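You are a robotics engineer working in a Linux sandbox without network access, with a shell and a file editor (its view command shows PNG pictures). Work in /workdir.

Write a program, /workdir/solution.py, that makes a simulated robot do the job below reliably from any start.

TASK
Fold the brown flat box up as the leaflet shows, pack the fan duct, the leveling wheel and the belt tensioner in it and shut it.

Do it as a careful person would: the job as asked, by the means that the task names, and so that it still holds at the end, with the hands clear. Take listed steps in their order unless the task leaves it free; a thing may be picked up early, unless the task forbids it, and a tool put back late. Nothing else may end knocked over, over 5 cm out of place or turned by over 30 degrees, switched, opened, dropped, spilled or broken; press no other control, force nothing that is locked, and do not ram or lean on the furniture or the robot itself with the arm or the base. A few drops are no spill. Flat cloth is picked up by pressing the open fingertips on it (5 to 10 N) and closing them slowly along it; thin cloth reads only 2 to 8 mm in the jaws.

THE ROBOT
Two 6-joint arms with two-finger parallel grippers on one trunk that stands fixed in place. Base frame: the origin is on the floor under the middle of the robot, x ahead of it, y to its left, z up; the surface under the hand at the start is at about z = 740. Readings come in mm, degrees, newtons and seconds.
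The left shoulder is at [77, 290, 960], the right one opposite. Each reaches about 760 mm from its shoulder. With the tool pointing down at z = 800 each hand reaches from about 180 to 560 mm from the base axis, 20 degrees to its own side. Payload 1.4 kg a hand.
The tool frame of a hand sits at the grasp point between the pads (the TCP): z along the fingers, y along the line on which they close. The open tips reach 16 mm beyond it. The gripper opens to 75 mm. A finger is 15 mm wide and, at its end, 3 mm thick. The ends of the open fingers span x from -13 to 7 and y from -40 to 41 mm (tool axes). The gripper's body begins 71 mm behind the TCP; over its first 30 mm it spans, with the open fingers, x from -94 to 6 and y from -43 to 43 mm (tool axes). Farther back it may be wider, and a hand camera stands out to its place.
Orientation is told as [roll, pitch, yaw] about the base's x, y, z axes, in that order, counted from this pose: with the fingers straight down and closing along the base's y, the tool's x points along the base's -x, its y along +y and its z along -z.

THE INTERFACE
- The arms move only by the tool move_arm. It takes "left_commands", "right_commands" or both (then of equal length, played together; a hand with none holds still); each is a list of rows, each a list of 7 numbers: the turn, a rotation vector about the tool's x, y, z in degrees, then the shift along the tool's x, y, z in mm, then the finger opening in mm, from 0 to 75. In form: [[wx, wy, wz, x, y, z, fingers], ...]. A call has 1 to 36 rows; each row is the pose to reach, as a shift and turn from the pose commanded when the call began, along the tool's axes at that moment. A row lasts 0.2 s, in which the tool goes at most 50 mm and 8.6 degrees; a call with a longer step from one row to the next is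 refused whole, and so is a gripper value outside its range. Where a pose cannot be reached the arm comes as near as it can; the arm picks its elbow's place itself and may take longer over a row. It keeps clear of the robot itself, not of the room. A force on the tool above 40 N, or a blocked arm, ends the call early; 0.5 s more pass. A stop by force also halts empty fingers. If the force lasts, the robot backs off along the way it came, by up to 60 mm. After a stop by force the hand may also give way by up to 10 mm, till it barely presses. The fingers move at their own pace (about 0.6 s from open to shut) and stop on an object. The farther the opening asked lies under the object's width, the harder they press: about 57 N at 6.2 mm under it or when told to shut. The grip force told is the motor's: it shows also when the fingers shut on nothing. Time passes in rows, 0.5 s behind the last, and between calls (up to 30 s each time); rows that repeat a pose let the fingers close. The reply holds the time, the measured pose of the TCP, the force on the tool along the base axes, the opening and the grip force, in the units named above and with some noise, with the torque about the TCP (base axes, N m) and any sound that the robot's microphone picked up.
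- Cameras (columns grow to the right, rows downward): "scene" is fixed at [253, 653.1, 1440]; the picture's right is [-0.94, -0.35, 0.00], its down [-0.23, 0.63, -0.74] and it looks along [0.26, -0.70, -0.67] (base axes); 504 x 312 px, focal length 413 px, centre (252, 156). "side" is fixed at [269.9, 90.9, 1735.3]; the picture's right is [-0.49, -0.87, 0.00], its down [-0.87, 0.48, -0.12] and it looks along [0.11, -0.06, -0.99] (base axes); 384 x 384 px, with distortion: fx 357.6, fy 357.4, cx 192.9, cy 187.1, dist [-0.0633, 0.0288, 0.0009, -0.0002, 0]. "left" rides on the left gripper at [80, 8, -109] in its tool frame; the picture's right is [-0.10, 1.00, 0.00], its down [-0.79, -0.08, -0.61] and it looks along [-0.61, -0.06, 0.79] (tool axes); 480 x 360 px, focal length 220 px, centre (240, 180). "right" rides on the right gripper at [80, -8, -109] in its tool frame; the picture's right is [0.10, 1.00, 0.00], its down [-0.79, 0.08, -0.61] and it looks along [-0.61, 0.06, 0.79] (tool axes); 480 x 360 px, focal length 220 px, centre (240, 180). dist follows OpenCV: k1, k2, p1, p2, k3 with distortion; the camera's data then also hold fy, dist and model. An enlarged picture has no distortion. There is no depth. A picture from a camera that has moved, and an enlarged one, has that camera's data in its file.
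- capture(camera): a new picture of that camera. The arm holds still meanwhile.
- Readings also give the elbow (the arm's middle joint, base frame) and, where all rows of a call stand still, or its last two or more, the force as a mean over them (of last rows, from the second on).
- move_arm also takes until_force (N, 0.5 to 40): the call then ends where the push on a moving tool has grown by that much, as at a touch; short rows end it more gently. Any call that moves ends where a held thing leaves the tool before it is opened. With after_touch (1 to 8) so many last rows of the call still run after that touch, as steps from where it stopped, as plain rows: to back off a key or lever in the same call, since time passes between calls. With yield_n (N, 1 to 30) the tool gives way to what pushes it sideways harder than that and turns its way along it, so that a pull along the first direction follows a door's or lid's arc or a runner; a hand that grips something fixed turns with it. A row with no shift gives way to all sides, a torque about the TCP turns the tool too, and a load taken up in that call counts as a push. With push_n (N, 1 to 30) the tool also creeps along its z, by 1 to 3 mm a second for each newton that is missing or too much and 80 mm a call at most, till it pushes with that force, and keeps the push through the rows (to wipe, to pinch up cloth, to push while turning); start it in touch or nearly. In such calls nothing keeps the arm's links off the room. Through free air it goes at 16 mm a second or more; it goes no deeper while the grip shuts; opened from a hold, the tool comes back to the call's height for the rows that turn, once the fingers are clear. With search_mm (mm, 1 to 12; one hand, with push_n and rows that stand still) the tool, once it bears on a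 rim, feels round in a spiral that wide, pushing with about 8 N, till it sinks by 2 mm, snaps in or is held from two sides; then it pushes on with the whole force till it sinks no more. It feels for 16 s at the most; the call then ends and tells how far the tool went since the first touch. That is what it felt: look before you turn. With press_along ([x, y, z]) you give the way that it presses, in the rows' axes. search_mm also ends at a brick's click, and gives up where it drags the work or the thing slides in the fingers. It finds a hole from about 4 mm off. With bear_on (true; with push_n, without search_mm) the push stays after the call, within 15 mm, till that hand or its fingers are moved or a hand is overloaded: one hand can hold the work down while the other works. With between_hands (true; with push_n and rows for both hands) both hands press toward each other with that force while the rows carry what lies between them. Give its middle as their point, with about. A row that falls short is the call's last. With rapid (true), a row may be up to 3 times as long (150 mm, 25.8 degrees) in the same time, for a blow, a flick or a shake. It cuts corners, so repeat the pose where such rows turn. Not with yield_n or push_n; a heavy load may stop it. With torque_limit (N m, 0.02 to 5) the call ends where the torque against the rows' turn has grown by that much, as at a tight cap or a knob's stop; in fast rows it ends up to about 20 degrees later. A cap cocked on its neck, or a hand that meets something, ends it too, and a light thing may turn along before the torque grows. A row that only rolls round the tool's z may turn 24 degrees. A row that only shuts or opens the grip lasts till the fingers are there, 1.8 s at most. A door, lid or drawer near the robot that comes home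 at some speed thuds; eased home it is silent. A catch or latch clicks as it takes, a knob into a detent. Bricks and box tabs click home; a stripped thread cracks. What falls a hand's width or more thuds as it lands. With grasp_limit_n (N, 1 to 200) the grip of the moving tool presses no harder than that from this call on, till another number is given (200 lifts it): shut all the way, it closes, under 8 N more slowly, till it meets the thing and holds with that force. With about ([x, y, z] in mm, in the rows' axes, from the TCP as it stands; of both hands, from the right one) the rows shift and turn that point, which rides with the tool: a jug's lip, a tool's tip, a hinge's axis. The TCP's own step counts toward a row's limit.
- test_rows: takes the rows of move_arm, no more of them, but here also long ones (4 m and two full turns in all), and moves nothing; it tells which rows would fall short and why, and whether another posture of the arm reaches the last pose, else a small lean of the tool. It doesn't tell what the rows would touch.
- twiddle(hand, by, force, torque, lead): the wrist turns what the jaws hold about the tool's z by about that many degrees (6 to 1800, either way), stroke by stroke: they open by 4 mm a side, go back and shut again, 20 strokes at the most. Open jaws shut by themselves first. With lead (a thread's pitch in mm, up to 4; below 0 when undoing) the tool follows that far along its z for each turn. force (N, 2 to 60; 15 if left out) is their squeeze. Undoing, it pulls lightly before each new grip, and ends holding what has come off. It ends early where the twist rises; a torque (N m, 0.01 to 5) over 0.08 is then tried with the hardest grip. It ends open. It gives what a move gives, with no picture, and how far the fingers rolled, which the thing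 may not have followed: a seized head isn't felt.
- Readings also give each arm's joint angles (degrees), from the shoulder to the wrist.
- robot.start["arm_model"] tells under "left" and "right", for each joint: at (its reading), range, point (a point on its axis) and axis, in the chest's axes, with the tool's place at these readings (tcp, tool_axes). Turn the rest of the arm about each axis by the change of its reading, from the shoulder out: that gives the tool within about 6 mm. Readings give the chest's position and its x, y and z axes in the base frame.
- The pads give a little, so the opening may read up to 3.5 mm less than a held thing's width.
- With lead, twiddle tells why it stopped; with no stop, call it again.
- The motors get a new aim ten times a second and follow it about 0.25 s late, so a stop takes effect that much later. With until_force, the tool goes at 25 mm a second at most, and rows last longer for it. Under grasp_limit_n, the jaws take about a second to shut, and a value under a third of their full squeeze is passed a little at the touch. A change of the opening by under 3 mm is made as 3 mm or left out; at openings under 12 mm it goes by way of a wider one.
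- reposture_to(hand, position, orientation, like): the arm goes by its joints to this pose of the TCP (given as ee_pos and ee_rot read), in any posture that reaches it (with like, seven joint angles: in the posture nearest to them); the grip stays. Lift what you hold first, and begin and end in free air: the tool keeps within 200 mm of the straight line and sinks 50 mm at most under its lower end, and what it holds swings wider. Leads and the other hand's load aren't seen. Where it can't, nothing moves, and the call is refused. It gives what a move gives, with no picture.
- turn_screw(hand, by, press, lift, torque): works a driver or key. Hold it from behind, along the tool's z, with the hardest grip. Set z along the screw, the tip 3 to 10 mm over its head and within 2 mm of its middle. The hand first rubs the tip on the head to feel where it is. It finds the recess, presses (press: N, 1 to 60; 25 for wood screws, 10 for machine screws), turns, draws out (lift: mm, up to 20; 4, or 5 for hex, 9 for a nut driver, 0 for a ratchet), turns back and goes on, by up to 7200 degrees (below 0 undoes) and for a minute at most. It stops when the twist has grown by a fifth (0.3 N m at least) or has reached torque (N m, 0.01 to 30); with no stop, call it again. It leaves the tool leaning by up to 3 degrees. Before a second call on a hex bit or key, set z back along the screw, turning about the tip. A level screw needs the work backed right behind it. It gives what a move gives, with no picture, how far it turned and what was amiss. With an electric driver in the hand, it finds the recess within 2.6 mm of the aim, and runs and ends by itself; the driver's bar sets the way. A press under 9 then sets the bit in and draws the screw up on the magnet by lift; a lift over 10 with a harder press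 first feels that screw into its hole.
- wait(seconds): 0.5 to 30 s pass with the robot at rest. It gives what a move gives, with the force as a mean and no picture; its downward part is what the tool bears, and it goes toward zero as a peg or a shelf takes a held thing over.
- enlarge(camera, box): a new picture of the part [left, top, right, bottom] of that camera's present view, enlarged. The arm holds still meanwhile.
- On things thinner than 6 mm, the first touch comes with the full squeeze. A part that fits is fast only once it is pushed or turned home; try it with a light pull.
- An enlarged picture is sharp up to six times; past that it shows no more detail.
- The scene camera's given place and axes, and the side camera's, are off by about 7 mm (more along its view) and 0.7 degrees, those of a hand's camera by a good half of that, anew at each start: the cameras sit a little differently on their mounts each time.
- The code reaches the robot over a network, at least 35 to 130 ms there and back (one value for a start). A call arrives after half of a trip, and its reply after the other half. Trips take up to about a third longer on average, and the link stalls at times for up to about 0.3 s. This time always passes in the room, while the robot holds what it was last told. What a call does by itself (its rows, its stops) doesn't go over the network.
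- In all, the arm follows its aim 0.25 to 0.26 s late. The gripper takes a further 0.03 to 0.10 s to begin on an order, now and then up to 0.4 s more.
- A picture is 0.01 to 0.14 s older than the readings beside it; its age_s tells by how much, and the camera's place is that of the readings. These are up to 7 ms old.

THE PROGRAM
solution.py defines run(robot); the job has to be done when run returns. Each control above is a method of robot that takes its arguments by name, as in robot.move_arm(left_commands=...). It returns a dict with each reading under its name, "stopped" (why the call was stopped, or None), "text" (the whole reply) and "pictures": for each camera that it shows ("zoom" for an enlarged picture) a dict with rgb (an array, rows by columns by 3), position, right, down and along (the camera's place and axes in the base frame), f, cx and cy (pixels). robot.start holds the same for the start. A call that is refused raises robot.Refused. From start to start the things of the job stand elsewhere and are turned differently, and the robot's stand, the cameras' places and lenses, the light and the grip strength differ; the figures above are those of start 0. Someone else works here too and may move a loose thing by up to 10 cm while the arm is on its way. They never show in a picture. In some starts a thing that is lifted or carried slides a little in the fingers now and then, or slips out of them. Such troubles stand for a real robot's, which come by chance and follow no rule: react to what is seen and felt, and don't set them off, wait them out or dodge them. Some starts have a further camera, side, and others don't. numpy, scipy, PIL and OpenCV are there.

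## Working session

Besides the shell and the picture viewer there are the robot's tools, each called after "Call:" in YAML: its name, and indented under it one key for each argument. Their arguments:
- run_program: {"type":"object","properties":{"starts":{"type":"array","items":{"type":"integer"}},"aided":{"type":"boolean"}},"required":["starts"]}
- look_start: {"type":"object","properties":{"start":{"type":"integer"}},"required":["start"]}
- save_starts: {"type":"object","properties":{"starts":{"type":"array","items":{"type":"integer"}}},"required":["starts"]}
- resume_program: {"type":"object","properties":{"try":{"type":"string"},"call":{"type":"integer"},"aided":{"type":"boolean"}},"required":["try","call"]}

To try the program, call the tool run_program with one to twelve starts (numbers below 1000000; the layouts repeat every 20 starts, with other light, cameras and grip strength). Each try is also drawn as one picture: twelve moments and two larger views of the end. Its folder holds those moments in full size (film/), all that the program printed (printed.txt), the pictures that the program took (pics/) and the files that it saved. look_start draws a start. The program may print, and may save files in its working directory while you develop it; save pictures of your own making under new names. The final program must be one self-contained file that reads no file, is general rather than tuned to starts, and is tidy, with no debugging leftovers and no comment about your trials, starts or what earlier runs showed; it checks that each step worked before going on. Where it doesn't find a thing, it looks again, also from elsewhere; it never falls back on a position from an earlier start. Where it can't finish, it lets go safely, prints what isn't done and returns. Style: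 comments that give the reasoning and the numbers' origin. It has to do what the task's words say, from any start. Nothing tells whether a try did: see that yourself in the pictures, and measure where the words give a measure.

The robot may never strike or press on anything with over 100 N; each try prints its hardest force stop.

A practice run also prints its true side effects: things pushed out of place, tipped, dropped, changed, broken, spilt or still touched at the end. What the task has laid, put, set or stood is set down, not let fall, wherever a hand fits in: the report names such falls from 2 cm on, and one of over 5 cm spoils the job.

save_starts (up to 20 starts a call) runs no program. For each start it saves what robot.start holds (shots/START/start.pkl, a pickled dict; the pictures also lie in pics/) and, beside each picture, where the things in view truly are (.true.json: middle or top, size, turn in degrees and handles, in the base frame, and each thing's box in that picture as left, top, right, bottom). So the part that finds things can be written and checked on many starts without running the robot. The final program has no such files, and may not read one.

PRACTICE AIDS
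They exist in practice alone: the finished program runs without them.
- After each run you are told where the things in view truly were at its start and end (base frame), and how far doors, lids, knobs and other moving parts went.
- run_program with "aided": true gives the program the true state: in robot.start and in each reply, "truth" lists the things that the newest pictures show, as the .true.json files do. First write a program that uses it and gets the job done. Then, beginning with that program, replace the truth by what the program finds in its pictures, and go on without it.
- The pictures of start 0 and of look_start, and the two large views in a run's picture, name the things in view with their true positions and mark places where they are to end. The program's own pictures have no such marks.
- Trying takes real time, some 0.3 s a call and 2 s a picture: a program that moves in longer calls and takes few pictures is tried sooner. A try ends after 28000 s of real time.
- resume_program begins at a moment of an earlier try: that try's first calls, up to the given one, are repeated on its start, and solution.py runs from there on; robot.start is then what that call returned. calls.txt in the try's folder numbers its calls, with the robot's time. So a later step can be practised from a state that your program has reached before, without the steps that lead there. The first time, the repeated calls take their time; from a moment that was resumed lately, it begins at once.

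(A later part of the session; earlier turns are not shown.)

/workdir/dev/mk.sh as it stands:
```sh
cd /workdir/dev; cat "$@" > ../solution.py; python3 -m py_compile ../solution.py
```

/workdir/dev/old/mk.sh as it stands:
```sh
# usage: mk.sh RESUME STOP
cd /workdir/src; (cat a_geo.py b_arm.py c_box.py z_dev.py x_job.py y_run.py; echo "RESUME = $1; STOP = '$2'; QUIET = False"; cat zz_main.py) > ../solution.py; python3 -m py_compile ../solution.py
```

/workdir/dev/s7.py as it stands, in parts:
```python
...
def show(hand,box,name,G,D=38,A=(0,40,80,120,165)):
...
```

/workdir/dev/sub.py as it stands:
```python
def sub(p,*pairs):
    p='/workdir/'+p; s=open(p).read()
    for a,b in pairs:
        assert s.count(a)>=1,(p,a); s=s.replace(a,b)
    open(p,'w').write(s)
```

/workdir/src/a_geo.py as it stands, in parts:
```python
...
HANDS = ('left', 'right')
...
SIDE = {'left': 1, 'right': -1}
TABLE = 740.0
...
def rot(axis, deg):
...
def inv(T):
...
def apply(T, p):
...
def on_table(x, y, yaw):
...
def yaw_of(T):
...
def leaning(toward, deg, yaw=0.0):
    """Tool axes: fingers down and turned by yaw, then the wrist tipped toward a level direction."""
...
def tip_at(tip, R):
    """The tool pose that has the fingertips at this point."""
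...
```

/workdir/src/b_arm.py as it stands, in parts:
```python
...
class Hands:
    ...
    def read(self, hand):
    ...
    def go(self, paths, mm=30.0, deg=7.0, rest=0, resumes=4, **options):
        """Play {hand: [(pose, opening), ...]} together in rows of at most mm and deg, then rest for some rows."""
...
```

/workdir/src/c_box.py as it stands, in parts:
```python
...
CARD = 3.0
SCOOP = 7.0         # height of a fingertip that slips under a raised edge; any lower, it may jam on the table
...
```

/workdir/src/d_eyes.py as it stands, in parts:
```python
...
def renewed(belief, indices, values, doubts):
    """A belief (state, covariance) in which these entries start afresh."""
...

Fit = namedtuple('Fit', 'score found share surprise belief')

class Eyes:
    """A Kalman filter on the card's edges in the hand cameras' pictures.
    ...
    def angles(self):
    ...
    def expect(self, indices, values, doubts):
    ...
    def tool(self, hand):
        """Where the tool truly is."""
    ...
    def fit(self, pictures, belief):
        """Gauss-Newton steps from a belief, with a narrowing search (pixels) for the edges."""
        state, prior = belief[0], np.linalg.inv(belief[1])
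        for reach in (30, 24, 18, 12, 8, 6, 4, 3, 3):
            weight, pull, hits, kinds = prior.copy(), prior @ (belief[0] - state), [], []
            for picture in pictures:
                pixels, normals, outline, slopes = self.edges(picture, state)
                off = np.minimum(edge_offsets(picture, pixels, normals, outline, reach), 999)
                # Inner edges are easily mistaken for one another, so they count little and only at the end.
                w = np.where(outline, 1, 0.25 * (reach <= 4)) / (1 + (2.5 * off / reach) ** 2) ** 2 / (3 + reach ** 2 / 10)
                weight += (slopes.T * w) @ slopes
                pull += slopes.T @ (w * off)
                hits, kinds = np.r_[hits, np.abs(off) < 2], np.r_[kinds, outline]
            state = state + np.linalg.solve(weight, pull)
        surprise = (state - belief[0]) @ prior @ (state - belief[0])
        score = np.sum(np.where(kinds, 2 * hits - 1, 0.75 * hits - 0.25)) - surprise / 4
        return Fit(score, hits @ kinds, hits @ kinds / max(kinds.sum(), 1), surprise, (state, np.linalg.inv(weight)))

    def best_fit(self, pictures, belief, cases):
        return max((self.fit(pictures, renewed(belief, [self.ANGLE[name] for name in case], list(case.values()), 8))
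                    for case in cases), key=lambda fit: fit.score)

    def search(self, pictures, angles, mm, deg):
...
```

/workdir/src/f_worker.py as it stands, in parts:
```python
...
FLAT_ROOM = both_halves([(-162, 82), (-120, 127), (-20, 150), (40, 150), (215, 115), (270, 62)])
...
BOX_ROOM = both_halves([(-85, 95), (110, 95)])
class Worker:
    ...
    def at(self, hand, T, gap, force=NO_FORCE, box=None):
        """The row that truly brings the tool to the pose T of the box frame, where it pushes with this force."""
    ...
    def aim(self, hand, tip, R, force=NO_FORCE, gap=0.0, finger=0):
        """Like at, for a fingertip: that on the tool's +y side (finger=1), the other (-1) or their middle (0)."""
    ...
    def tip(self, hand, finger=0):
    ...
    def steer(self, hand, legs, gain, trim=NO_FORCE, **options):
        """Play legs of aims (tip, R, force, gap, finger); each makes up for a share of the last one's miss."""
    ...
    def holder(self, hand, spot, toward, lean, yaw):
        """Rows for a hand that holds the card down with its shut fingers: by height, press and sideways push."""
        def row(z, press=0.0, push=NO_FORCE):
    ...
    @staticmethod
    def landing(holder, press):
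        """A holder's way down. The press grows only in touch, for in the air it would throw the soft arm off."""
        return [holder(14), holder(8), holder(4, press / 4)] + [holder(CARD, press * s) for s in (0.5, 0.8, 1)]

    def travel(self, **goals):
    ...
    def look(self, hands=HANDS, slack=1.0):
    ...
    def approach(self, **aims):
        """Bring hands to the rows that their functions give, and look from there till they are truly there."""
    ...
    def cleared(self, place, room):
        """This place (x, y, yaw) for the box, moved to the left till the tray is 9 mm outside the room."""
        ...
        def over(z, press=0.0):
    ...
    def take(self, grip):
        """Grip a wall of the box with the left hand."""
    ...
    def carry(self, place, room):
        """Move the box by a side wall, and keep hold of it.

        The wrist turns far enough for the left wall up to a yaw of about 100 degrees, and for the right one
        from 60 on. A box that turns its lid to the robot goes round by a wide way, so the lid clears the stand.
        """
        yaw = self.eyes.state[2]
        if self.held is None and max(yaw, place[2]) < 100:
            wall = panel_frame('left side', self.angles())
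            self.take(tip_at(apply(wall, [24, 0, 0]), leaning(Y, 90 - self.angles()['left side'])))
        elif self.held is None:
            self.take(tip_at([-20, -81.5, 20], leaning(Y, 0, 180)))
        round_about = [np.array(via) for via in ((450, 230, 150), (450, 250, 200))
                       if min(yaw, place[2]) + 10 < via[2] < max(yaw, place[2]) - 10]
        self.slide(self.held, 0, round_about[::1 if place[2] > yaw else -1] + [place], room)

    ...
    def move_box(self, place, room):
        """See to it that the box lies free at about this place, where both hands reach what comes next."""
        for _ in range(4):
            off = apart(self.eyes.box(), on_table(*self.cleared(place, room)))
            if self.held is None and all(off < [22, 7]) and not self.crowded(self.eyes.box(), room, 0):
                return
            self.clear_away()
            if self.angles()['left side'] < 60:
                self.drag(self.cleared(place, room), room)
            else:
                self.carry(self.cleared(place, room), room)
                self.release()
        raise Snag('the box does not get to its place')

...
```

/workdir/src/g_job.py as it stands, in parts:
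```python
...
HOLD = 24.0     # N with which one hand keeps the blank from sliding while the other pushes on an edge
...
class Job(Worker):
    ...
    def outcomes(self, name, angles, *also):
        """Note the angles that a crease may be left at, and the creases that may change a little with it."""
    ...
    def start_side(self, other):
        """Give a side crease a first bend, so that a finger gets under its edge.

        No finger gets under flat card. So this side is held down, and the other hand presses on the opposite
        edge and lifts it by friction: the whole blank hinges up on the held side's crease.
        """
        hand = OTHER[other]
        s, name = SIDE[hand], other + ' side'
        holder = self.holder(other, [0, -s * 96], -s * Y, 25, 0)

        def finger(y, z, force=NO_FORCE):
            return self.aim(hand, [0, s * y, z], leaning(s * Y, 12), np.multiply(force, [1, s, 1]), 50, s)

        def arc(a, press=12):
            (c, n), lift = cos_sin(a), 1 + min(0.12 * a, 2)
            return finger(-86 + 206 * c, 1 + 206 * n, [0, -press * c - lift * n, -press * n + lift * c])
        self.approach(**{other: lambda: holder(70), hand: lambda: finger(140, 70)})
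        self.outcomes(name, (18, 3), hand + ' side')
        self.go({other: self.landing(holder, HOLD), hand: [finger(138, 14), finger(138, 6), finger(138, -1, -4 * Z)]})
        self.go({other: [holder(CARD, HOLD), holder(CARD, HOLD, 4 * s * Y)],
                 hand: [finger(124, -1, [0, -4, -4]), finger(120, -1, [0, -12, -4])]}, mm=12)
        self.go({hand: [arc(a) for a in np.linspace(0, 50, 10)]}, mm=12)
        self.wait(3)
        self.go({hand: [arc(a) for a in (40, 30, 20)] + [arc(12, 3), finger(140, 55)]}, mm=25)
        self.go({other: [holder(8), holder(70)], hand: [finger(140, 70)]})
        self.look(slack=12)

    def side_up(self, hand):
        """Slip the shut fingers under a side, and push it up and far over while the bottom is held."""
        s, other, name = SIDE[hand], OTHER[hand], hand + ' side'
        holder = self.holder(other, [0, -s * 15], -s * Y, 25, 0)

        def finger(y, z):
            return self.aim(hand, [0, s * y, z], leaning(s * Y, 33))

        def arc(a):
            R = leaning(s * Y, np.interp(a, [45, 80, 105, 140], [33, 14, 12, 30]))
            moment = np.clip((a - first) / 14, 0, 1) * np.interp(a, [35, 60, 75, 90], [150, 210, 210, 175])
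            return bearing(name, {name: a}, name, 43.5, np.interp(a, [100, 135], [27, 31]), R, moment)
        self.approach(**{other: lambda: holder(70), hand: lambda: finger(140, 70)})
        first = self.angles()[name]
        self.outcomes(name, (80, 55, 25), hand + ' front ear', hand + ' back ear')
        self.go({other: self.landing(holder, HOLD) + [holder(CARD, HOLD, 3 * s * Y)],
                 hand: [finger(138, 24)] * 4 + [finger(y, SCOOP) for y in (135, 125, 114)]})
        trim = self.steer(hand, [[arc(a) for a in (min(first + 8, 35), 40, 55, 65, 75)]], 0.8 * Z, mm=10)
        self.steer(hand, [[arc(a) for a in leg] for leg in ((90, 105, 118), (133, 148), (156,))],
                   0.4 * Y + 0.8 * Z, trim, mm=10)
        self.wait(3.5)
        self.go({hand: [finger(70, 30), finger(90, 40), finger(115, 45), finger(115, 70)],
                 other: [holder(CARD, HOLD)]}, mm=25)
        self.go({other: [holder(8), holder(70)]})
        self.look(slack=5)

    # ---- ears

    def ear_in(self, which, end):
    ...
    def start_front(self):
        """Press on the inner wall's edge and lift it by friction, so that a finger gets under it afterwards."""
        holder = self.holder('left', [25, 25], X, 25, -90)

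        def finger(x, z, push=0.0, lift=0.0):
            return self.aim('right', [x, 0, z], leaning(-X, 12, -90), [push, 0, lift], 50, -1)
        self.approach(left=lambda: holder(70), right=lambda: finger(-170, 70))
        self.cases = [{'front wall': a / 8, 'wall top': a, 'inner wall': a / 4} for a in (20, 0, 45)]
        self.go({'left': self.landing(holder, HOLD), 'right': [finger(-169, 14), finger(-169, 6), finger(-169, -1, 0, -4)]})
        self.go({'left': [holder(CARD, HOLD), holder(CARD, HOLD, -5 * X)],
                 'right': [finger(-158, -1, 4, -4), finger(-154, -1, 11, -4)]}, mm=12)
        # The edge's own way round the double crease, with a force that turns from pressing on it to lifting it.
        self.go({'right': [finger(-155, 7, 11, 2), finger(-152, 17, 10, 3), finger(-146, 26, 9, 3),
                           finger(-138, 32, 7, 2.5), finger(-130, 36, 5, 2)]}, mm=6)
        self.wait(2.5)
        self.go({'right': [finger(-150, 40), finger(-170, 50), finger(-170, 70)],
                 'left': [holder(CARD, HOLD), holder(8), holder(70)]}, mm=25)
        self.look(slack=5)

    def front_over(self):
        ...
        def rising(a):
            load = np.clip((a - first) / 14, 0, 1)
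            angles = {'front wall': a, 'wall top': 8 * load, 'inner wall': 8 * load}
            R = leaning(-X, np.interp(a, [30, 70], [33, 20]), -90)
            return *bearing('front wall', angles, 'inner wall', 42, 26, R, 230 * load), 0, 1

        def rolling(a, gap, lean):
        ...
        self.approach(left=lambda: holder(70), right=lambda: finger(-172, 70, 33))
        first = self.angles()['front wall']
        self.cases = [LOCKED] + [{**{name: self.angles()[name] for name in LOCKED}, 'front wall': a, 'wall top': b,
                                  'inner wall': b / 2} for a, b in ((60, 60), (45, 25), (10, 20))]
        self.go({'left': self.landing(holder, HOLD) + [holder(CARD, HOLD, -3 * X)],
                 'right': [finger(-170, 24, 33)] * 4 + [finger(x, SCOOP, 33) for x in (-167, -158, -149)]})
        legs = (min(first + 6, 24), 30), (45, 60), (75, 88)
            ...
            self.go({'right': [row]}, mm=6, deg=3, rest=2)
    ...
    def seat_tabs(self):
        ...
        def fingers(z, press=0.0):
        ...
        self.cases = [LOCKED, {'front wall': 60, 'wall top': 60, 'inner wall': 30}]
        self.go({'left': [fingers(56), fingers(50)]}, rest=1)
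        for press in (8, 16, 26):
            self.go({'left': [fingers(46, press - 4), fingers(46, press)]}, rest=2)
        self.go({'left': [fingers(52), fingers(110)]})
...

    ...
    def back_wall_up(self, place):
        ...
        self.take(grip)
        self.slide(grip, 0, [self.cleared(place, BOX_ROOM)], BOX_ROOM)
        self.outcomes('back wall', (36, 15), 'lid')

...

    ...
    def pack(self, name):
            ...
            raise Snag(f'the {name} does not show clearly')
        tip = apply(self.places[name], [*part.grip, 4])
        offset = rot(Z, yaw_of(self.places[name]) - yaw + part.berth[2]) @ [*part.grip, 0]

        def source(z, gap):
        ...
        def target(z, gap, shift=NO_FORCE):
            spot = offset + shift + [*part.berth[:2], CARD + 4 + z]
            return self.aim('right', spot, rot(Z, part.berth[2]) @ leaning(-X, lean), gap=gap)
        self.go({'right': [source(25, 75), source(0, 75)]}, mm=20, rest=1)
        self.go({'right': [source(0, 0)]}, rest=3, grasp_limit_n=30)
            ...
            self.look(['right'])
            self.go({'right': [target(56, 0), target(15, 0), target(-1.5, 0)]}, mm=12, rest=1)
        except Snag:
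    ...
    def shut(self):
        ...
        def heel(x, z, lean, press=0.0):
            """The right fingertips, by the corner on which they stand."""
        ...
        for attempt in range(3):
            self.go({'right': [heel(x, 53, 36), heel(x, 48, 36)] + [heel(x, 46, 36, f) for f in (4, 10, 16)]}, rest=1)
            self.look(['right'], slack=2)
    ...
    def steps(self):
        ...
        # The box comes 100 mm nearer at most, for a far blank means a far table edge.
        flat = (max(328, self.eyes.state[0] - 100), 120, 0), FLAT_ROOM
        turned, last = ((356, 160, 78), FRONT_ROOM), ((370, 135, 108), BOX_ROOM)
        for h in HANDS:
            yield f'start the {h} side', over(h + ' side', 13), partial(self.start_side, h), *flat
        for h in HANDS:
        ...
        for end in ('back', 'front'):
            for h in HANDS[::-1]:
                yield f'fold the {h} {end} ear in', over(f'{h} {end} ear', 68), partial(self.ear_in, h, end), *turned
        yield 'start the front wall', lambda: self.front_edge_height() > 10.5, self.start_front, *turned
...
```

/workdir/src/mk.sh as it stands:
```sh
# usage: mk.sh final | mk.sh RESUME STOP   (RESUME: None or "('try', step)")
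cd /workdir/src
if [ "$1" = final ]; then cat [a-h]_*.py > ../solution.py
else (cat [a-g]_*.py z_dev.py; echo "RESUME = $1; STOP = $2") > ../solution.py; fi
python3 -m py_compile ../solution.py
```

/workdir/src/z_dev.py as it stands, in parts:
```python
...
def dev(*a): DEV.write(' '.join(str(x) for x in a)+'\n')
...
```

View /workdir/v/a.png

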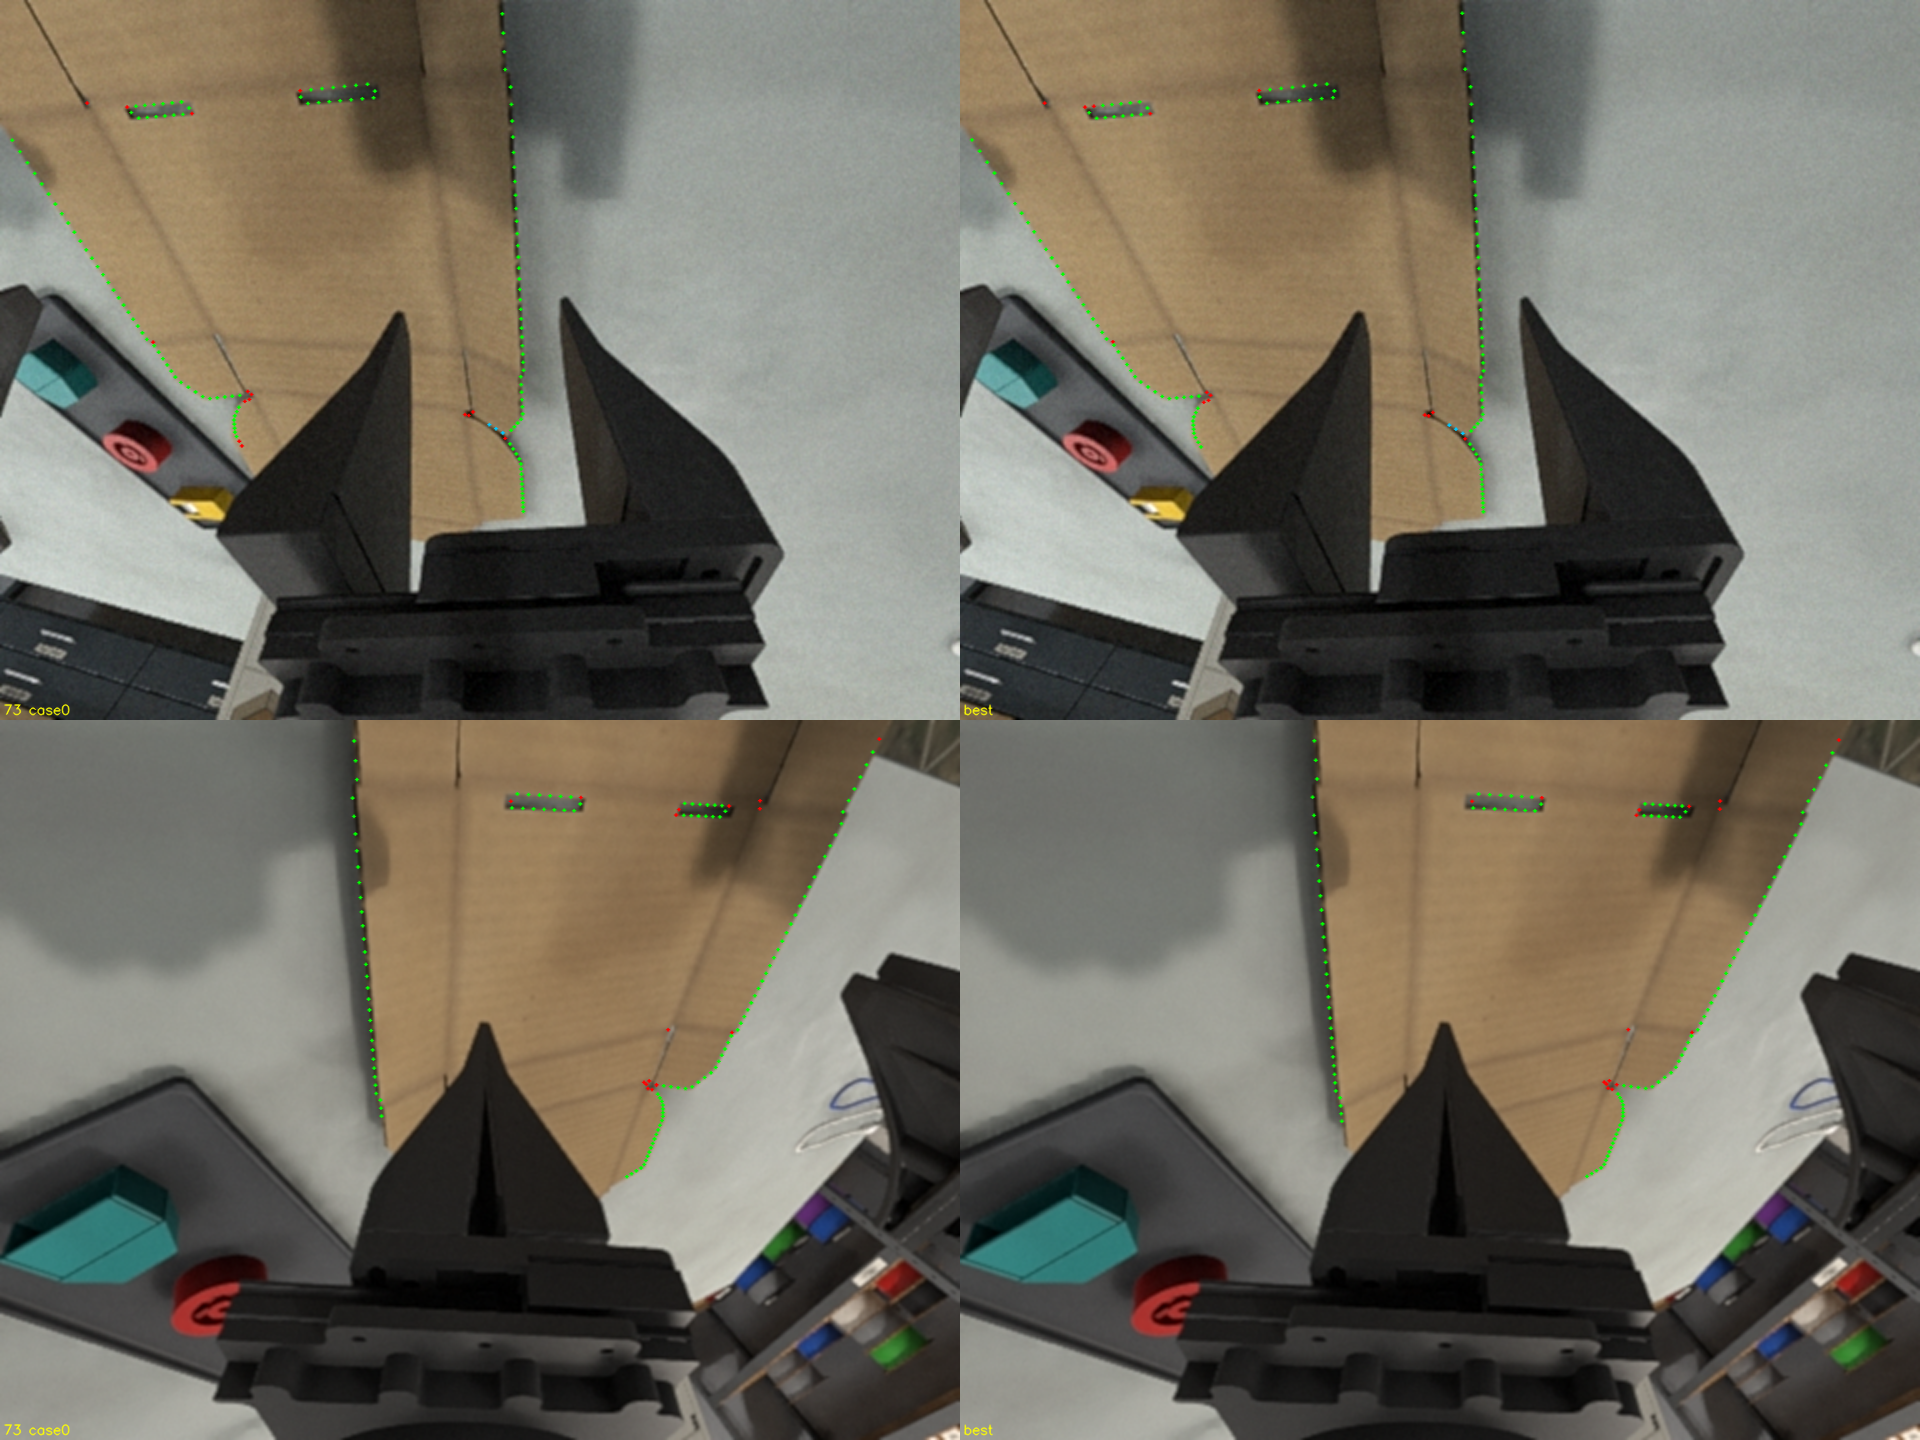

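```bash
cd /workdir && grep -n "def " dev/x_job_48.py | tr '\n' ' '; grep -n "def lift_front\|def front" -A26 dev/x_job_48.py | head -50 | cut -c1-190; sed -n '/np.set_print/,$p' dev/plan.py | cut -c1-220
```

```text
4:    def __init__(self, robot): 8:    def look(self, pics=HANDS): 16:    def rep(self, tag, h=None, finger=0): 20:    def tip(self, hand, finger=0): 22:    def aim(self, hand, tip, R, force=(0, 0, 0), gap=0.0, finger=0): 25:    def go(self, paths, **k): 27:    def steer(self, hand, points, trim, gain=0.8, **k): 35:    def need(self, name, lo): 37:    def travel(self, **goals): 39:    def park(self, hand): 41:    def carry(self, goal): 55:    def swing(self, crease, angles, panel, r, off, moment, inward=0.0, along=0.0): 61:    def drag(self, goal, yaw=0): 71:    def lever(self, hand, top): 78:        def arc(a, N=N): 86:    def holder(self, hand, xy, toward, yaw, lean=25): 89:    def bearing(self, crease, angles, panel, edge, r, R, moment): 100:    def side_up(self, hand): 106:        def arc(a): 118:    def land(self, H, F): 121:    def ears_in(self, hand, end): 128:            def arc(a, load=1.0, clear=0): 154:    def front_lift(self): 162:        def arc(a, N=N): 171:    def front_over(self): 177:        def arc(a): 184:        def over(T, g, lean): 201:    def seat(self): 211:    def tip_back(self): 226:    def over_to(self, hand, T, gap, height=190): 233:    def on(self, hand, name, tip, toward, flip): 235:        def P(angles={}, back=0, gap=0): 240:    def ramp(self, P, a, b, n, **k): 243:    def take(self, hand, P, height=170): 247:    def leave(self, hand, P): 250:    def slide(self, hand, P, *goals): 258:    def wall_grip(self): 262:    def wing(self, hand): 280:    def home(self): 286:    def flap(self): 298:    def fork(self): 303:    def shut(self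): 305:        def heel(x, z, lean, F=0): 317:        def corner(b, l, back=0, f=2, up=0): 320:        def face(b, l, f, r, lean): 154:    def front_lift(self):
155-        H = self.holder('left', [25, 25], X, -90)
156-        R = leaning(-X, 12, -90)
157-        W = lambda p, F=(0, 0, 0): self.aim('right', p, R, F, 50, -1)
158-        self.travel(left=H(70), right=W([-175, 0, 70]))
159-        self.go({'left': self.land(H, HOLD), 'right': [W([-173, 0, 14]), W([-173, 0, 7]), W([-173, 0, 0], [0, 0, -4])]})
160-        N = 14
161-        self.go({'left': [H(3, HOLD), H(3, HOLD, [-5, 0, 0])], 'right': [W([-158, 0, 0], [4, 0, -4]), W([-153, 0, 0], [N, 0, -4])]}, mm=12); self.rep('push', 'right', -1)
162-        def arc(a, N=N):
163-            b = 0.7 * min(a, 14)
164-            p, F = self.swing('front wall', {'front wall': a, 'wall top': b, 'inner wall': b}, 'inner wall', 38, 0, 280 * min(a / 14, 1) + 90, N)
165-            return W(p + [0, 0, 1.5], F)
166-        for A in ((0, 5, 10), (15, 20), (25, 30), (35, 40)):
167-            self.go({'right': [arc(a) for a in A]}, mm=8); self.rep(A[-1], 'right', -1)
168-        self.robot.wait(seconds=2)
169-        self.go({'right': [arc(30, 8), W([-160, 0, 45]), W([-178, 0, 50])]}, mm=20); self.look(); self.rep('off')
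170-
171:    def front_over(self):
172-        H = self.holder('left', [25, 25], X, -90)
173-        R = leaning(-X, 33, -90)
174-        W = lambda p, F=(0, 0, 0), R=R, g=0: self.aim('right', p, R, F, g, 1)
175-        a0 = self.angles['front wall']
176-        self.go({'right': [W([-178, 0, 50]), W([-178, 0, 50]), W([-172, 0, 10]), W([-148, 0, 10])], 'left': [H(3, HOLD, [-3, 0, 0])]}); self.rep('under', 'right', 1)
177-        def arc(a):
178-            k = np.clip((a - a0) / 14, 0, 1)
179-            return *self.bearing('front wall', {'front wall': a, 'wall top': 8 * k, 'inner wall': 8 * k}, 'inner wall', 42, 26, leaning(-X, np.interp(a, [30, 70], [33, 20]), -90), 230 * 
180-        trim = np.zeros(3)
181-        for A in ((a0 + 6, 30), (45, 60), (75, 88)):
182-            e = self.steer('right', [arc(a) for a in A], trim); self.rep('%d %s' % (A[-1], e.round()), 'right', 1)
183-        self.need('front wall', 65)
184-        def over(T, g, lean):
185-            P = panel_frame('inner wall', {'front wall': 90, 'wall top': T / 2, 'inner wall': T / 2})
186-            F = P[:3, 2] * 8 * min(T / 28, 1); F[0] = max(F[0], 0)
187-            return apply(P, [28, 0, -2.5]), leaning(-X, lean, -90), F, g, 1
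188-        for seq in (((25, 0, 20), (40, 10, 20)), ((55, 25, 20), (70, 45, 18)), ((85, 58, 16), (100, 58, 14)), ((110, 45, 12), (120, 36, 8))):
189-            e = self.steer('right', [over(*v) for v in seq], trim, mm=8, deg=3, rest=1); self.rep('%d %s g%d' % (seq[-1][0], e.round(), self.hands.last['right_finger_gap']), 'right', 1)
190-        y = trim[1]
191-        for x, z, g, lean, F in ((-36, 25, 31, 4, 8), (-36, 13, 31, 2, 4), (-58, 13, 0, 2, 0)):
192-            tip = [x, y, z] if g else [-63, y, z]
193-            self.go({'right': [self.aim('right', tip, leaning(-X, lean, -90), [0, 0, -F], g, 1)]}, mm=6, deg=3, rest=2); self.rep('x%d g%d' % (x, self.hands.last['right_finger_gap']), 'r
194-        R = leaning(-X, 2, -90)
195-        for lim, z, F in ((25, 13, 4), (12, 10, 8), (8, 6, 10), (8, 4, 12)):
196-            self.go({'right': [self.aim('right', [-63, y, z], R, [0, 0, -F])]}, mm=6, rest=3, grasp_limit_n=lim); self.rep('lim %d g%.1f f%.0f' % (lim, self.hands.last['right_finger_gap'
197-        self.go({'right': [self.aim('right', [-63, y, 8], R, gap=20)]}, rest=2, grasp_limit_n=200); self.rep('open')
np.set_printoptions(precision=1, suppress=True, linewidth=200)
st=pickle.load(open('/workdir/shots/0/start.pkl','rb'))
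ARM={h:Arm(st,h) for h in HANDS}
def grid(name,step=5):
    o=np.array(PANELS[name][3],np.float32)
    lo,hi=o.min(0),o.max(0)
    g=np.array([(x,y) for x in np.arange(lo[0],hi[0],step) for y in np.arange(lo[1],hi[1],step) if cv2.pointPolygonTest(o,(float(x),float(y)),False)>=0])
    e=np.vstack([a+(b-a)*np.linspace(0,1,int(np.linalg.norm(b-a)/3)+2)[:,None] for a,b in zip(o,np.roll(o,1,0))])
    g=np.vstack([g,e]); return np.c_[g,np.full(len(g),1.5)]
GRID={n:grid(n) for n in PANELS}
def inside(p,gap,m=0):
    x,y,d=p[:,0],np.abs(p[:,1]),16-p[:,2]
    t=np.interp(d,[0,30,70],[2.3,7.5,25])
    fin=(d>-m)&(d<87)&(x<7+m)&(x>np.maximum(-98,-5-1.3*d)-m*1.4)&(y>gap/2-m)&(y<gap/2+t+m)
    body=(d>85-m)&(d<150)&(x>-94-m)&(x<6+m)&(y<44+m)
    wr=(d>=150)&(d<290)&(np.hypot(x+44,y)<42+m)
    cam=(d>105-m)&(d<145+m)&(x>0)&(x<100+m)&(y<np.where(x>55,28,14)+m)
    return fin|body|wr|cam
def hull(gap):
    g=np.stack(np.meshgrid(np.arange(-100,105,8.),np.arange(-64,65,8.),16-np.arange(0,290,8.)),-1).reshape(-1,3)
    g=g[inside(g,gap,2)&~inside(g,gap,-10)]
    return np.vstack([g,[[x,s*(gap/2+1),16] for x in(-5,7) for s in (1,-1)]])
HULL={g:hull(g) for g in (0,40,75)}
SLABM=18
def slab(P):
    d=np.maximum(np.abs(P-[45,0,830])-[123,400,30],0); return np.linalg.norm(d,axis=1).min()
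def box_slab(box,ang):
    M=folded(ang); return min(slab(apply(box@M[n],GRID[n][-60:])) for n in ('lid','lid flap','left lid wing','right lid wing'))
def hits(T,gap,box,ang,skip=(),m=3):
    M=folded(ang); Ti=inv(T)@box
    out=[n for n in PANELS if n not in skip and inside(apply(Ti@M[n],GRID[n]),gap,m).any()]
    P=apply(T,HULL[min(HULL,key=lambda g:abs(g-gap))][:-4])
    if P[:,2].min()<742 : out.append('table')
    if slab(P)<SLABM: out.append('slab')
    if np.hypot(P[:,0]+43,P[:,1]).min()<45: out.append('mast')
    for y in (300,-300):
        if ((np.hypot(P[:,0]-60,P[:,1]-y)<85)&(P[:,2]<1010)).any(): out.append('base')
    return out
def links(hand,q):
    a=ARM[hand]; T=a.chest; pts=[]
    for point,axis,angle in zip(a.points,a.axes,q-a.zero):
        pts.append(apply(T,point)); R=turn(axis*angle); T=T@pose(point-R@point,R)
    return np.array(pts)
def cloud(hand,T,q,gap):
    L=links(hand,q); s=np.linspace(0,1,10)[:,None]
    arm=np.vstack([L[1]+(L[2]-L[1])*s,L[2]+(L[3]-L[2])*s])
    return apply(T,HULL[min(HULL,key=lambda g:abs(g-gap))][::3]),arm
from scipy.spatial.distance import cdist
def apart(A,B):
    return min(cdist(A[0],B[0]).min(),cdist(A[0],B[1]).min()-38,cdist(A[1],B[0]).min()-38,cdist(A[1],B[1]).min()-76)
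def ik(hand,T,q=None):
    a=ARM[hand]
    if q is None:
        w=apply(T,[-44,0,-200]); s=1 if hand=='left' else -1
        j1=-np.degrees(np.arctan2(w[1]-s*300,w[0]-60)); best=None
        for j7 in (0,80,-80):
            q0=np.array([j1,20,88,70,90,j7]); r=a.solve(T,q0)
            if best is None or r[1]<best[1]: best=r
            if r[1]<0.3: break
        q,e=best
    else: q,e=a.solve(T,q)
    marg=np.minimum(q-a.range[:,0],a.range[:,1]-q)
    L=links(hand,q); reach=np.linalg.norm(L[3]-L[1])
    return q,e,marg.min(),reach
```

```bash
cd /workdir && cp -r src /tmp/src50 && python3 - <<'EOF'
exec(open('dev/sub.py').read())
sub('src/g_job.py',("flat = (max(328, self.eyes.state[0] - 100), 120, 0), FLAT_ROOM","flat = (max(328, self.eyes.state[0] - 100), 120, self.eyes.state[2]), FLAT_ROOM"))
EOF
python3 dev/dry.py 13 19 12 18 1 8 2>&1 | grep -E "^##|side|right back" | cut -c1-330
```

```text
## 13 t 400 calls 153 pics 76 [(328, 144, 32), (356, 160, 78), (355, 140, 90), (420, 260, 242), (455, 250, 266), (370, 135, 108)]
  start the left side: [start_side:41] l slab 0; [start_side:42] l slab 0; [finger:34] r clamp 1/8; [start_side:47] l slab 0;
  start the right side: [start_side:41] l slab 0; [start_side:42] l slab 0; [start_side:44] l slab 0;
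  fold the left side up: [side_up:62] l hits base ; l slab 24; [side_up:65] l hits base ; l slab 0; [side_up:67] l hits base ; l slab 0; [side_up:68] l slab 0; [side_up:71] l slab 0; l hits base ;
  fold the right side up: [side_up:62] l hits base ; [side_up:65] l slab 24; [side_up:71] l slab 24; [side_up:73] l slab 25;
  fold the right back ear in: [take:184] l slab 8; [slide:162] l slab 8;
## 19 t 398 calls 153 pics 76 [(346, 139, 30), (356, 160, 78), (355, 140, 90), (420, 260, 242), (455, 250, 266), (370, 135, 108)]
  start the left side: [start_side:41] l slab 4; [start_side:42] l slab 4; [finger:34] r clamp 1/9; [start_side:47] l slab 4;
  start the right side: [start_side:41] l slab 10; [start_side:42] l slab 14; [start_side:44] l slab 19;
  fold the left side up: [side_up:62] l hits base ; l slab 24; [side_up:65] l hits base ; l slab 0; [side_up:67] l slab 0; [side_up:68] l slab 20; [side_up:71] l slab 2;
  fold the right back ear in: [slide:162] l slab 21;
## 12 t 409 calls 157 pics 79 [(328, 120, -27), (356, 160, 78), (355, 140, 90), (420, 260, 242), (455, 250, 266), (370, 135, 108)]
  start the left side: [start_side:41] r slab 0; [start_side:42] r slab 1; [start_side:44] r slab 6;
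  start the right side: [start_side:41] r slab 0; [start_side:42] r slab 0; [start_side:47] r slab 0;
  fold the right side up: [side_up:62] r slab 24; [side_up:65] r slab 0; [side_up:67] r slab 0; [side_up:68] r slab 6; [side_up:71] r slab 0;
  fold the right back ear in: [slide:162] l slab 19;
## 18 t 411 calls 157 pics 79 [(328, 237, -25), (356, 220, 78), (355, 140, 90), (420, 260, 242), (455, 250, 266), (370, 144, 108)]
  start the left side: [start_side:41] r slab 1; [start_side:42] r slab 4; [finger:34] r clamp 1/7; [start_side:44] r slab 9;
  start the right side: [start_side:41] r slab 0; [start_side:42] r slab 0; [start_side:47] r slab 0;
  fold the right side up: [side_up:62] r slab 24; [side_up:65] r slab 0; [side_up:67] r slab 0; [side_up:68] r slab 9; [side_up:71] r slab 0;
  fold the right back ear in: [slide:162] l slab 19;
## 1 t 404 calls 153 pics 76 [(329, 150, -16), (356, 160, 78), (355, 140, 90), (420, 260, 242), (455, 250, 266), (370, 135, 108)]
  start the left side: [start_side:41] r slab 20; [start_side:42] r slab 22;
  start the right side: [start_side:41] r slab 16; [start_side:42] r slab 16; [start_side:47] r slab 17;
  fold the right side up: [side_up:62] r slab 25; [side_up:65] r slab 2; [side_up:67] r slab 7; [side_up:71] r slab 15;
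  fold the right back ear in: [slide:162] l slab 19;
## 8 t 408 calls 157 pics 79 [(349, 120, 20), (356, 160, 78), (355, 140, 90), (420, 260, 242), (455, 250, 266), (370, 135, 108)]
  start the left side: [finger:34] r clamp 4/4;
  fold the left side up: [side_up:65] l slab 9; [side_up:67] l slab 15; [side_up:71] l slab 24;
  fold the right back ear in: [slide:162] l slab 24;
```

```bash
cd /workdir && python3 - <<'EOF'
exec(open('dev/sub.py').read())
sub('src/d_eyes.py',
("Fit = namedtuple('Fit', 'score found share surprise belief')","Fit = namedtuple('Fit', 'score found share surprise belief flaws')"),
("""        return Fit(score, hits @ kinds, hits @ kinds / max(kinds.sum(), 1), surprise, (state, np.linalg.inv(weight)))
""","""        flaws = np.sum(np.where(hits, -0.3, np.where(kinds, 1, 0.4))) + surprise / 2
        return Fit(score, hits @ kinds, hits @ kinds / max(kinds.sum(), 1), surprise, (state, np.linalg.inv(weight)), flaws)
"""),
("""        return max((self.fit(pictures, renewed(belief, [self.ANGLE[name] for name in case], list(case.values()), 8))
                    for case in cases), key=lambda fit: fit.score)
""","""        \"\"\"The fit of the case with the fewest flaws. The first case is the likeliest, so it has a start of five.\"\"\"
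        fits = [self.fit(pictures, renewed(belief, [self.ANGLE[name] for name in case], list(case.values()), 8))
                for case in cases]
        return min(fits, key=lambda fit: fit.flaws - 5 * (fit is fits[0]))
"""))
sub('src/f_worker.py',
('''    def landing(holder, press):
        """A holder's way down. The press grows only in touch, for in the air it would throw the soft arm off."""
        return [holder(14), holder(8), holder(4, press / 4)] + [holder(CARD, press * s) for s in (0.5, 0.8, 1)]
''','''    def landing(row, press, z=CARD):
        """The way down to the height z, by row(z, press). The last of it is slow: 50 mm/s strikes with 40 N.

        The press grows only in touch, for in the air it would throw the soft arm off.
        """
        return [row(z + up) for up in (20, 15, 11, 7, 3.5, 0)] + [
            row(z, n) for n in (1.5, 3, 4.5, 6, 9, 13, 18) if n < press] + [row(z, press)]
'''))
s=open('src/f_worker.py').read()
a,b=s.index('    def slide('),s.index('    def take(')
s=s[:a]+'''    def way(self, places, room):
        """The box's places from where it is through these, in quarters, each clear of the tray."""
        way = [self.eyes.state[Eyes.BOX]]
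        for place in places:
            way += [self.cleared(step, room) for step in np.linspace(way[-1], place, 5)[1:]]
        return way

    def slide(self, places, room):
        """Slide the box through these places with the left hand, which grips it."""
        way = self.way(places, room)
        try:
            self.go({'left': [self.at('left', self.held, 0, box=on_table(*step)) for step in way[1:]]}, mm=25, deg=6, rest=1)
        finally:
            box = self.eyes.tool('left') @ inv(self.held)
            self.eyes.expect(Eyes.BOX, [*box[:2, 3], way[-1][2] + yaw_of(inv(on_table(*way[-1])) @ box)], [10, 10, 4])

    def drag(self, place, room, press=13):
        """Move the flat blank with a hand pressing on each side; one hand alone slips when it tries to turn it."""
        spots = {h: [0, SIDE[h] * (96 if self.angles()[h + ' side'] < 45 else 45), CARD] for h in HANDS}
        holders = {h: self.holder(h, spots[h][:2], SIDE[h] * Y, 25, 0) for h in HANDS}
        self.approach(**{h: partial(holders[h], 70) for h in HANDS})
        self.go({h: self.landing(holders[h], press) for h in HANDS})
        way = self.way([place], room)

        def pulling(h, before, step):
            """The card rubs on the table with 0.45 of the press, and the fingertip then trails its reading by 8 mm."""
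            ahead = apply(on_table(*step), spots[h]) - apply(on_table(*before), spots[h])
            ahead = ahead @ rot(Z, step[2]) / max(np.linalg.norm(ahead), 3)
            grip = tip_at(spots[h] + 8 * ahead, leaning(SIDE[h] * Y, 25))
            return self.at(h, grip, 0, press * (0.45 * ahead - Z), on_table(*step))
        self.go({h: [pulling(h, *pair) for pair in zip(way, way[1:])] for h in HANDS}, mm=15, deg=4, rest=1)
        self.eyes.expect(Eyes.BOX, way[-1], [10, 10, 5])
        self.go({h: [holders[h](CARD, press), holders[h](8), holders[h](70)] for h in HANDS})
        self.look()

'''+s[b:]
open('src/f_worker.py','w').write(s)
sub('src/f_worker.py',
("self.slide(self.held, 0, round_about[::1 if place[2] > yaw else -1] + [place], room)","self.slide(round_about[::1 if place[2] > yaw else -1] + [place], room)"),
("if self.angles()['left side'] < 60:","if min(self.angles()[h + ' side'] for h in HANDS) < 55:"))
sub('src/g_job.py',
("120, self.eyes.state[2]), FLAT_ROOM","120, 0), FLAT_ROOM"),
("self.slide(grip, 0, [self.cleared(place, BOX_ROOM)], BOX_ROOM)","self.slide([self.cleared(place, BOX_ROOM)], BOX_ROOM)"),
# start_side
("""        holder = self.holder(other, [0, -s * 96], -s * Y, 25, 0)
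""","""        holder = self.holder(other, [0, -s * 96], -s * Y, 25, 0)
        radius = 206 if self.angles()[hand + ' side'] < 45 else 164     # to that side's edge or, if it stands, its foot
"""),
("finger(-86 + 206 * c, 1 + 206 * n,","finger(-86 + radius * c, 1 + radius * n,"),
("""        self.outcomes(name, (18, 3), hand + ' side')
        self.go({other: self.landing(holder, HOLD), hand: [finger(138, 14), finger(138, 6), finger(138, -1, -4 * Z)]})
""","""        self.outcomes(name, (19, 0), hand + ' side', other + ' lid wing')
        self.go({other: self.landing(holder, HOLD), hand: self.landing(lambda z, n=0: finger(138, z, -n * Z), 4, -1)})
"""),
("hand: [finger(124, -1, [0, -4, -4]), finger(120, -1, [0, -12, -4])]}, mm=12)","hand: [finger(radius - 82, -1, [0, -4, -4]), finger(radius - 86, -1, [0, -12, -4])]}, mm=12)"),
("np.linspace(0, 50, 10)","np.linspace(0, 54, 10)"),
("self.outcomes(name, (80, 55, 25), hand","self.outcomes(name, (80, 55, 25, 5), hand"),
("hand: [finger(138, 24)] * 4 + [finger(y, SCOOP) for y in (135, 125, 114)]})","hand: [finger(138, z) for z in (30, 30, 26, 22, 18, 14, 10, SCOOP)] + [finger(y, SCOOP) for y in (132, 123, 114)]})"),
("""        self.go({other: [holder(8), holder(70)]})
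        self.look(slack=5)
""","""        self.go({other: [holder(8), holder(70)]})
        self.look(slack=5)
        if self.angles()[name] < 25:        # the finger did not get under it
            self.start_side(hand)
"""),
("""        self.go({'left': self.landing(holder, HOLD), 'right': [finger(-169, 14), finger(-169, 6), finger(-169, -1, 0, -4)]})
""","""        self.go({'left': self.landing(holder, HOLD), 'right': self.landing(lambda z, n=0: finger(-169, z, 0, -n), 4, -1)})
"""),
("""        self.go({'right': [finger(-155, 7, 11, 2), finger(-152, 17, 10, 3), finger(-146, 26, 9, 3),
                           finger(-138, 32, 7, 2.5), finger(-130, 36, 5, 2)]}, mm=6)
""","""        legs = (((-155, 7, 11, 2), (-152, 17, 11, 2), (-147, 28, 10, 2)), ((-140, 38, 9, 0), (-134, 44, 9, -1)),
                ((-125, 48, 9, -2),))
        self.steer('right', [[edge(*v) for v in leg] for leg in legs], 0.6, mm=6)
"""),
("""        def finger(x, z, push=0.0, lift=0.0):
            return self.aim('right', [x, 0, z], leaning(-X, 12, -90), [push, 0, lift], 50, -1)
""","""        def edge(x, z, push=0.0, lift=0.0):
            return np.array([x, 0, z]), leaning(-X, 12, -90), [push, 0, lift], 50, -1

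        def finger(*values):
            return self.aim('right', *edge(*values))
"""),
("self.go({'right': [finger(-150, 40), finger(-170, 50), finger(-170, 70)],","self.go({'right': [finger(-145, 52), finger(-170, 58), finger(-170, 70)],"),
("'right': [finger(-170, 24, 33)] * 4 + [finger(x, SCOOP, 33) for x in (-167, -158, -149)]})","'right': [finger(-170, z, 33) for z in (30, 30, 26, 22, 18, 14, 10, SCOOP)]\n                 + [finger(x, SCOOP, 33) for x in (-164, -156, -149)]})"),
("angles = {'front wall': a, 'wall top': 8 * load, 'inner wall': 8 * load}","angles = {'front wall': a, 'wall top': max(bent - 18, 0) + 8 * load, 'inner wall': 8 * load}"),
("""        first = self.angles()['front wall']
""","""        first, bent = self.angles()['front wall'], self.angles()['wall top']
"""),
("""        self.go({'left': [fingers(56), fingers(50)]}, rest=1)
        for press in (8, 16, 26):
""","""        self.go({'left': self.landing(fingers, 8, 46)}, rest=2)
        for press in (16, 26):
"""),
("""[heel(x, 53, 36), heel(x, 48, 36)] + [heel(x, 46, 36, f) for f in (4, 10, 16)]}, rest=1)""","""self.landing(lambda z, n=0: heel(x, z, 36, n), 16, 46)[2 * bool(attempt):]}, rest=1)"""),
("""        self.go({'right': [source(25, 75), source(0, 75)]}, mm=20, rest=1)""","""        self.go({'right': [source(z, 75) for z in (28, 18, 12, 8, 4, 0)]}, mm=20, rest=1)"""),
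("""        tip = apply(self.places[name], [*part.grip, 4])
""","""        tip = apply(self.places[name], [*part.grip, 5])
        tip[2] = max(tip[2], TABLE + 8)         # the tray's floor is 4 mm high
"""),
("CARD + 4 + z]","CARD + 5 + z]"),
("[target(56, 0), target(15, 0), target(-1.5, 0)]}, mm=12, rest=1)","[target(z, 0) for z in (56, 18, 12, 8, 4, 1, -1.5)]}, mm=12, rest=1)"),
("over(h + ' side', 13)","over(h + ' side', 10)"),
("""        for h in HANDS:
            yield f'fold the {h} side up'""","""        for h in HANDS[::-1]:
            yield f'fold the {h} side up'"""),
)
EOF
python3 dev/dry.py 13 12 18 2 8 17 2>&1 | grep -E "^##|side|Err|line" | cut -c1-330
```

```text
## 13 t 436 calls 158 pics 81 [(328, 132, 0), (356, 160, 78), (355, 140, 90), (420, 260, 242), (455, 250, 266), (370, 135, 108)]
  start the left side: [drag:176] l slab 0; [drag:185] l slab 0;
## 12 t 434 calls 158 pics 81 [(328, 120, 0), (356, 160, 78), (355, 140, 90), (420, 260, 242), (455, 250, 266), (370, 135, 108)]
## 18 t 434 calls 158 pics 81 [(328, 195, 0), (356, 220, 78), (355, 140, 90), (420, 260, 242), (455, 250, 266), (370, 144, 108)]
  start the left side: [finger:35] r clamp 1/9;
## 2 t 435 calls 158 pics 81 [(328, 162, 0), (356, 166, 78), (355, 140, 90), (420, 260, 242), (455, 250, 266), (370, 135, 108)]
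  start the left side: [row:52] r clamp 0/4;
## 8 t 436 calls 158 pics 81 [(349, 120, 0), (356, 160, 78), (355, 140, 90), (420, 260, 242), (455, 250, 266), (370, 135, 108)]
  start the left side: [row:52] r clamp 1/9;
## 17 t 437 calls 158 pics 81 [(348, 132, 0), (356, 160, 78), (355, 140, 90), (420, 260, 242), (455, 250, 266), (370, 135, 108)]
  start the left side: [row:52] r clamp 1/7; [finger:35] r clamp 4/5;
```

```bash
cd /workdir && python3 - <<'EOF'
s=open('src/f_worker.py').read()
a,b=s.index('    def drag('),s.index('    def take(')
s=s[:a]+'''    def drag(self, place, room, press=13):
        """Move the flat blank with a hand pressing on each side; one hand alone slips when it tries to turn it."""
        spots = {h: [SIDE[h] * np.clip(self.eyes.state[2], -40, 40), SIDE[h] * (96 if self.angles()[h + ' side'] < 45 else 45), 0]
                 for h in HANDS}        # on a turned blank they shift so that neither hand comes near the stand

        def row(h, z, press=0.0, ahead=np.zeros(3), box=None):
            """The card rubs on the table with 0.45 of the press, and the fingertip then trails its reading by 8 mm."""
            tip = apply(self.eyes.box() if box is None else box, spots[h] + z * Z) + 8 * ahead
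            return self.at(h, tip_at(tip, leaning(SIDE[h] * Y, 25)), 0, press * (0.45 * ahead - Z), np.eye(4))

        def pulling(h, before, box):
            ahead = apply(box, spots[h]) - apply(before, spots[h])
            return row(h, CARD, press, ahead / max(np.linalg.norm(ahead), 3), box)
        self.approach(**{h: partial(row, h, 70) for h in HANDS})
        self.go({h: self.landing(partial(row, h), press) for h in HANDS})
        way = self.way([place], room)
        boxes = [on_table(*step) for step in way]
        self.go({h: [pulling(h, *pair) for pair in zip(boxes, boxes[1:])] for h in HANDS}, mm=15, rest=1)
        self.eyes.expect(Eyes.BOX, way[-1], [10, 10, 5])
        self.go({h: [row(h, CARD, press), row(h, 8), row(h, 70)] for h in HANDS})
        self.look()

'''+s[b:]
open('src/f_worker.py','w').write(s)
EOF
python3 dev/dry.py 13 12 19 8 2>&1 | grep -E "^##|side|Err|line" | cut -c1-330
cat > dev/show.sh <<'EOF'
# show.sh RUN_startN from to   (steps)
awk -v a="$2" -v b="$3" '/^== /{p=($2>=a && $2<=b)} p' /workdir/runs/$1/dev.txt | sed -E 's/ *!!stopped: stopped in/ !!/; s/\(the readings are from.*//; s/:[0-9]+<[a-z_]+:[0-9]+//; s/ 0\.[0-9]s$//; s/ +/ /g; s/F\(/(/g' | cut -c1-${4:-170}
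EOF
sh src/mk.sh None None
```

```text
## 13 t 434 calls 158 pics 81 [(328, 132, 0), (356, 160, 78), (355, 140, 90), (420, 260, 242), (455, 250, 266), (370, 135, 108)]
  start the left side: [drag:188] r slab 20;
## 12 t 434 calls 158 pics 81 [(328, 120, 0), (356, 160, 78), (355, 140, 90), (420, 260, 242), (455, 250, 266), (370, 135, 108)]
## 19 t 432 calls 158 pics 81 [(328, 126, 0), (356, 160, 78), (355, 140, 90), (420, 260, 242), (455, 250, 266), (370, 135, 108)]
  start the left side: [drag:188] r slab 22;
## 8 t 436 calls 158 pics 81 [(349, 120, 0), (356, 160, 78), (355, 140, 90), (420, 260, 242), (455, 250, 266), (370, 135, 108)]
```

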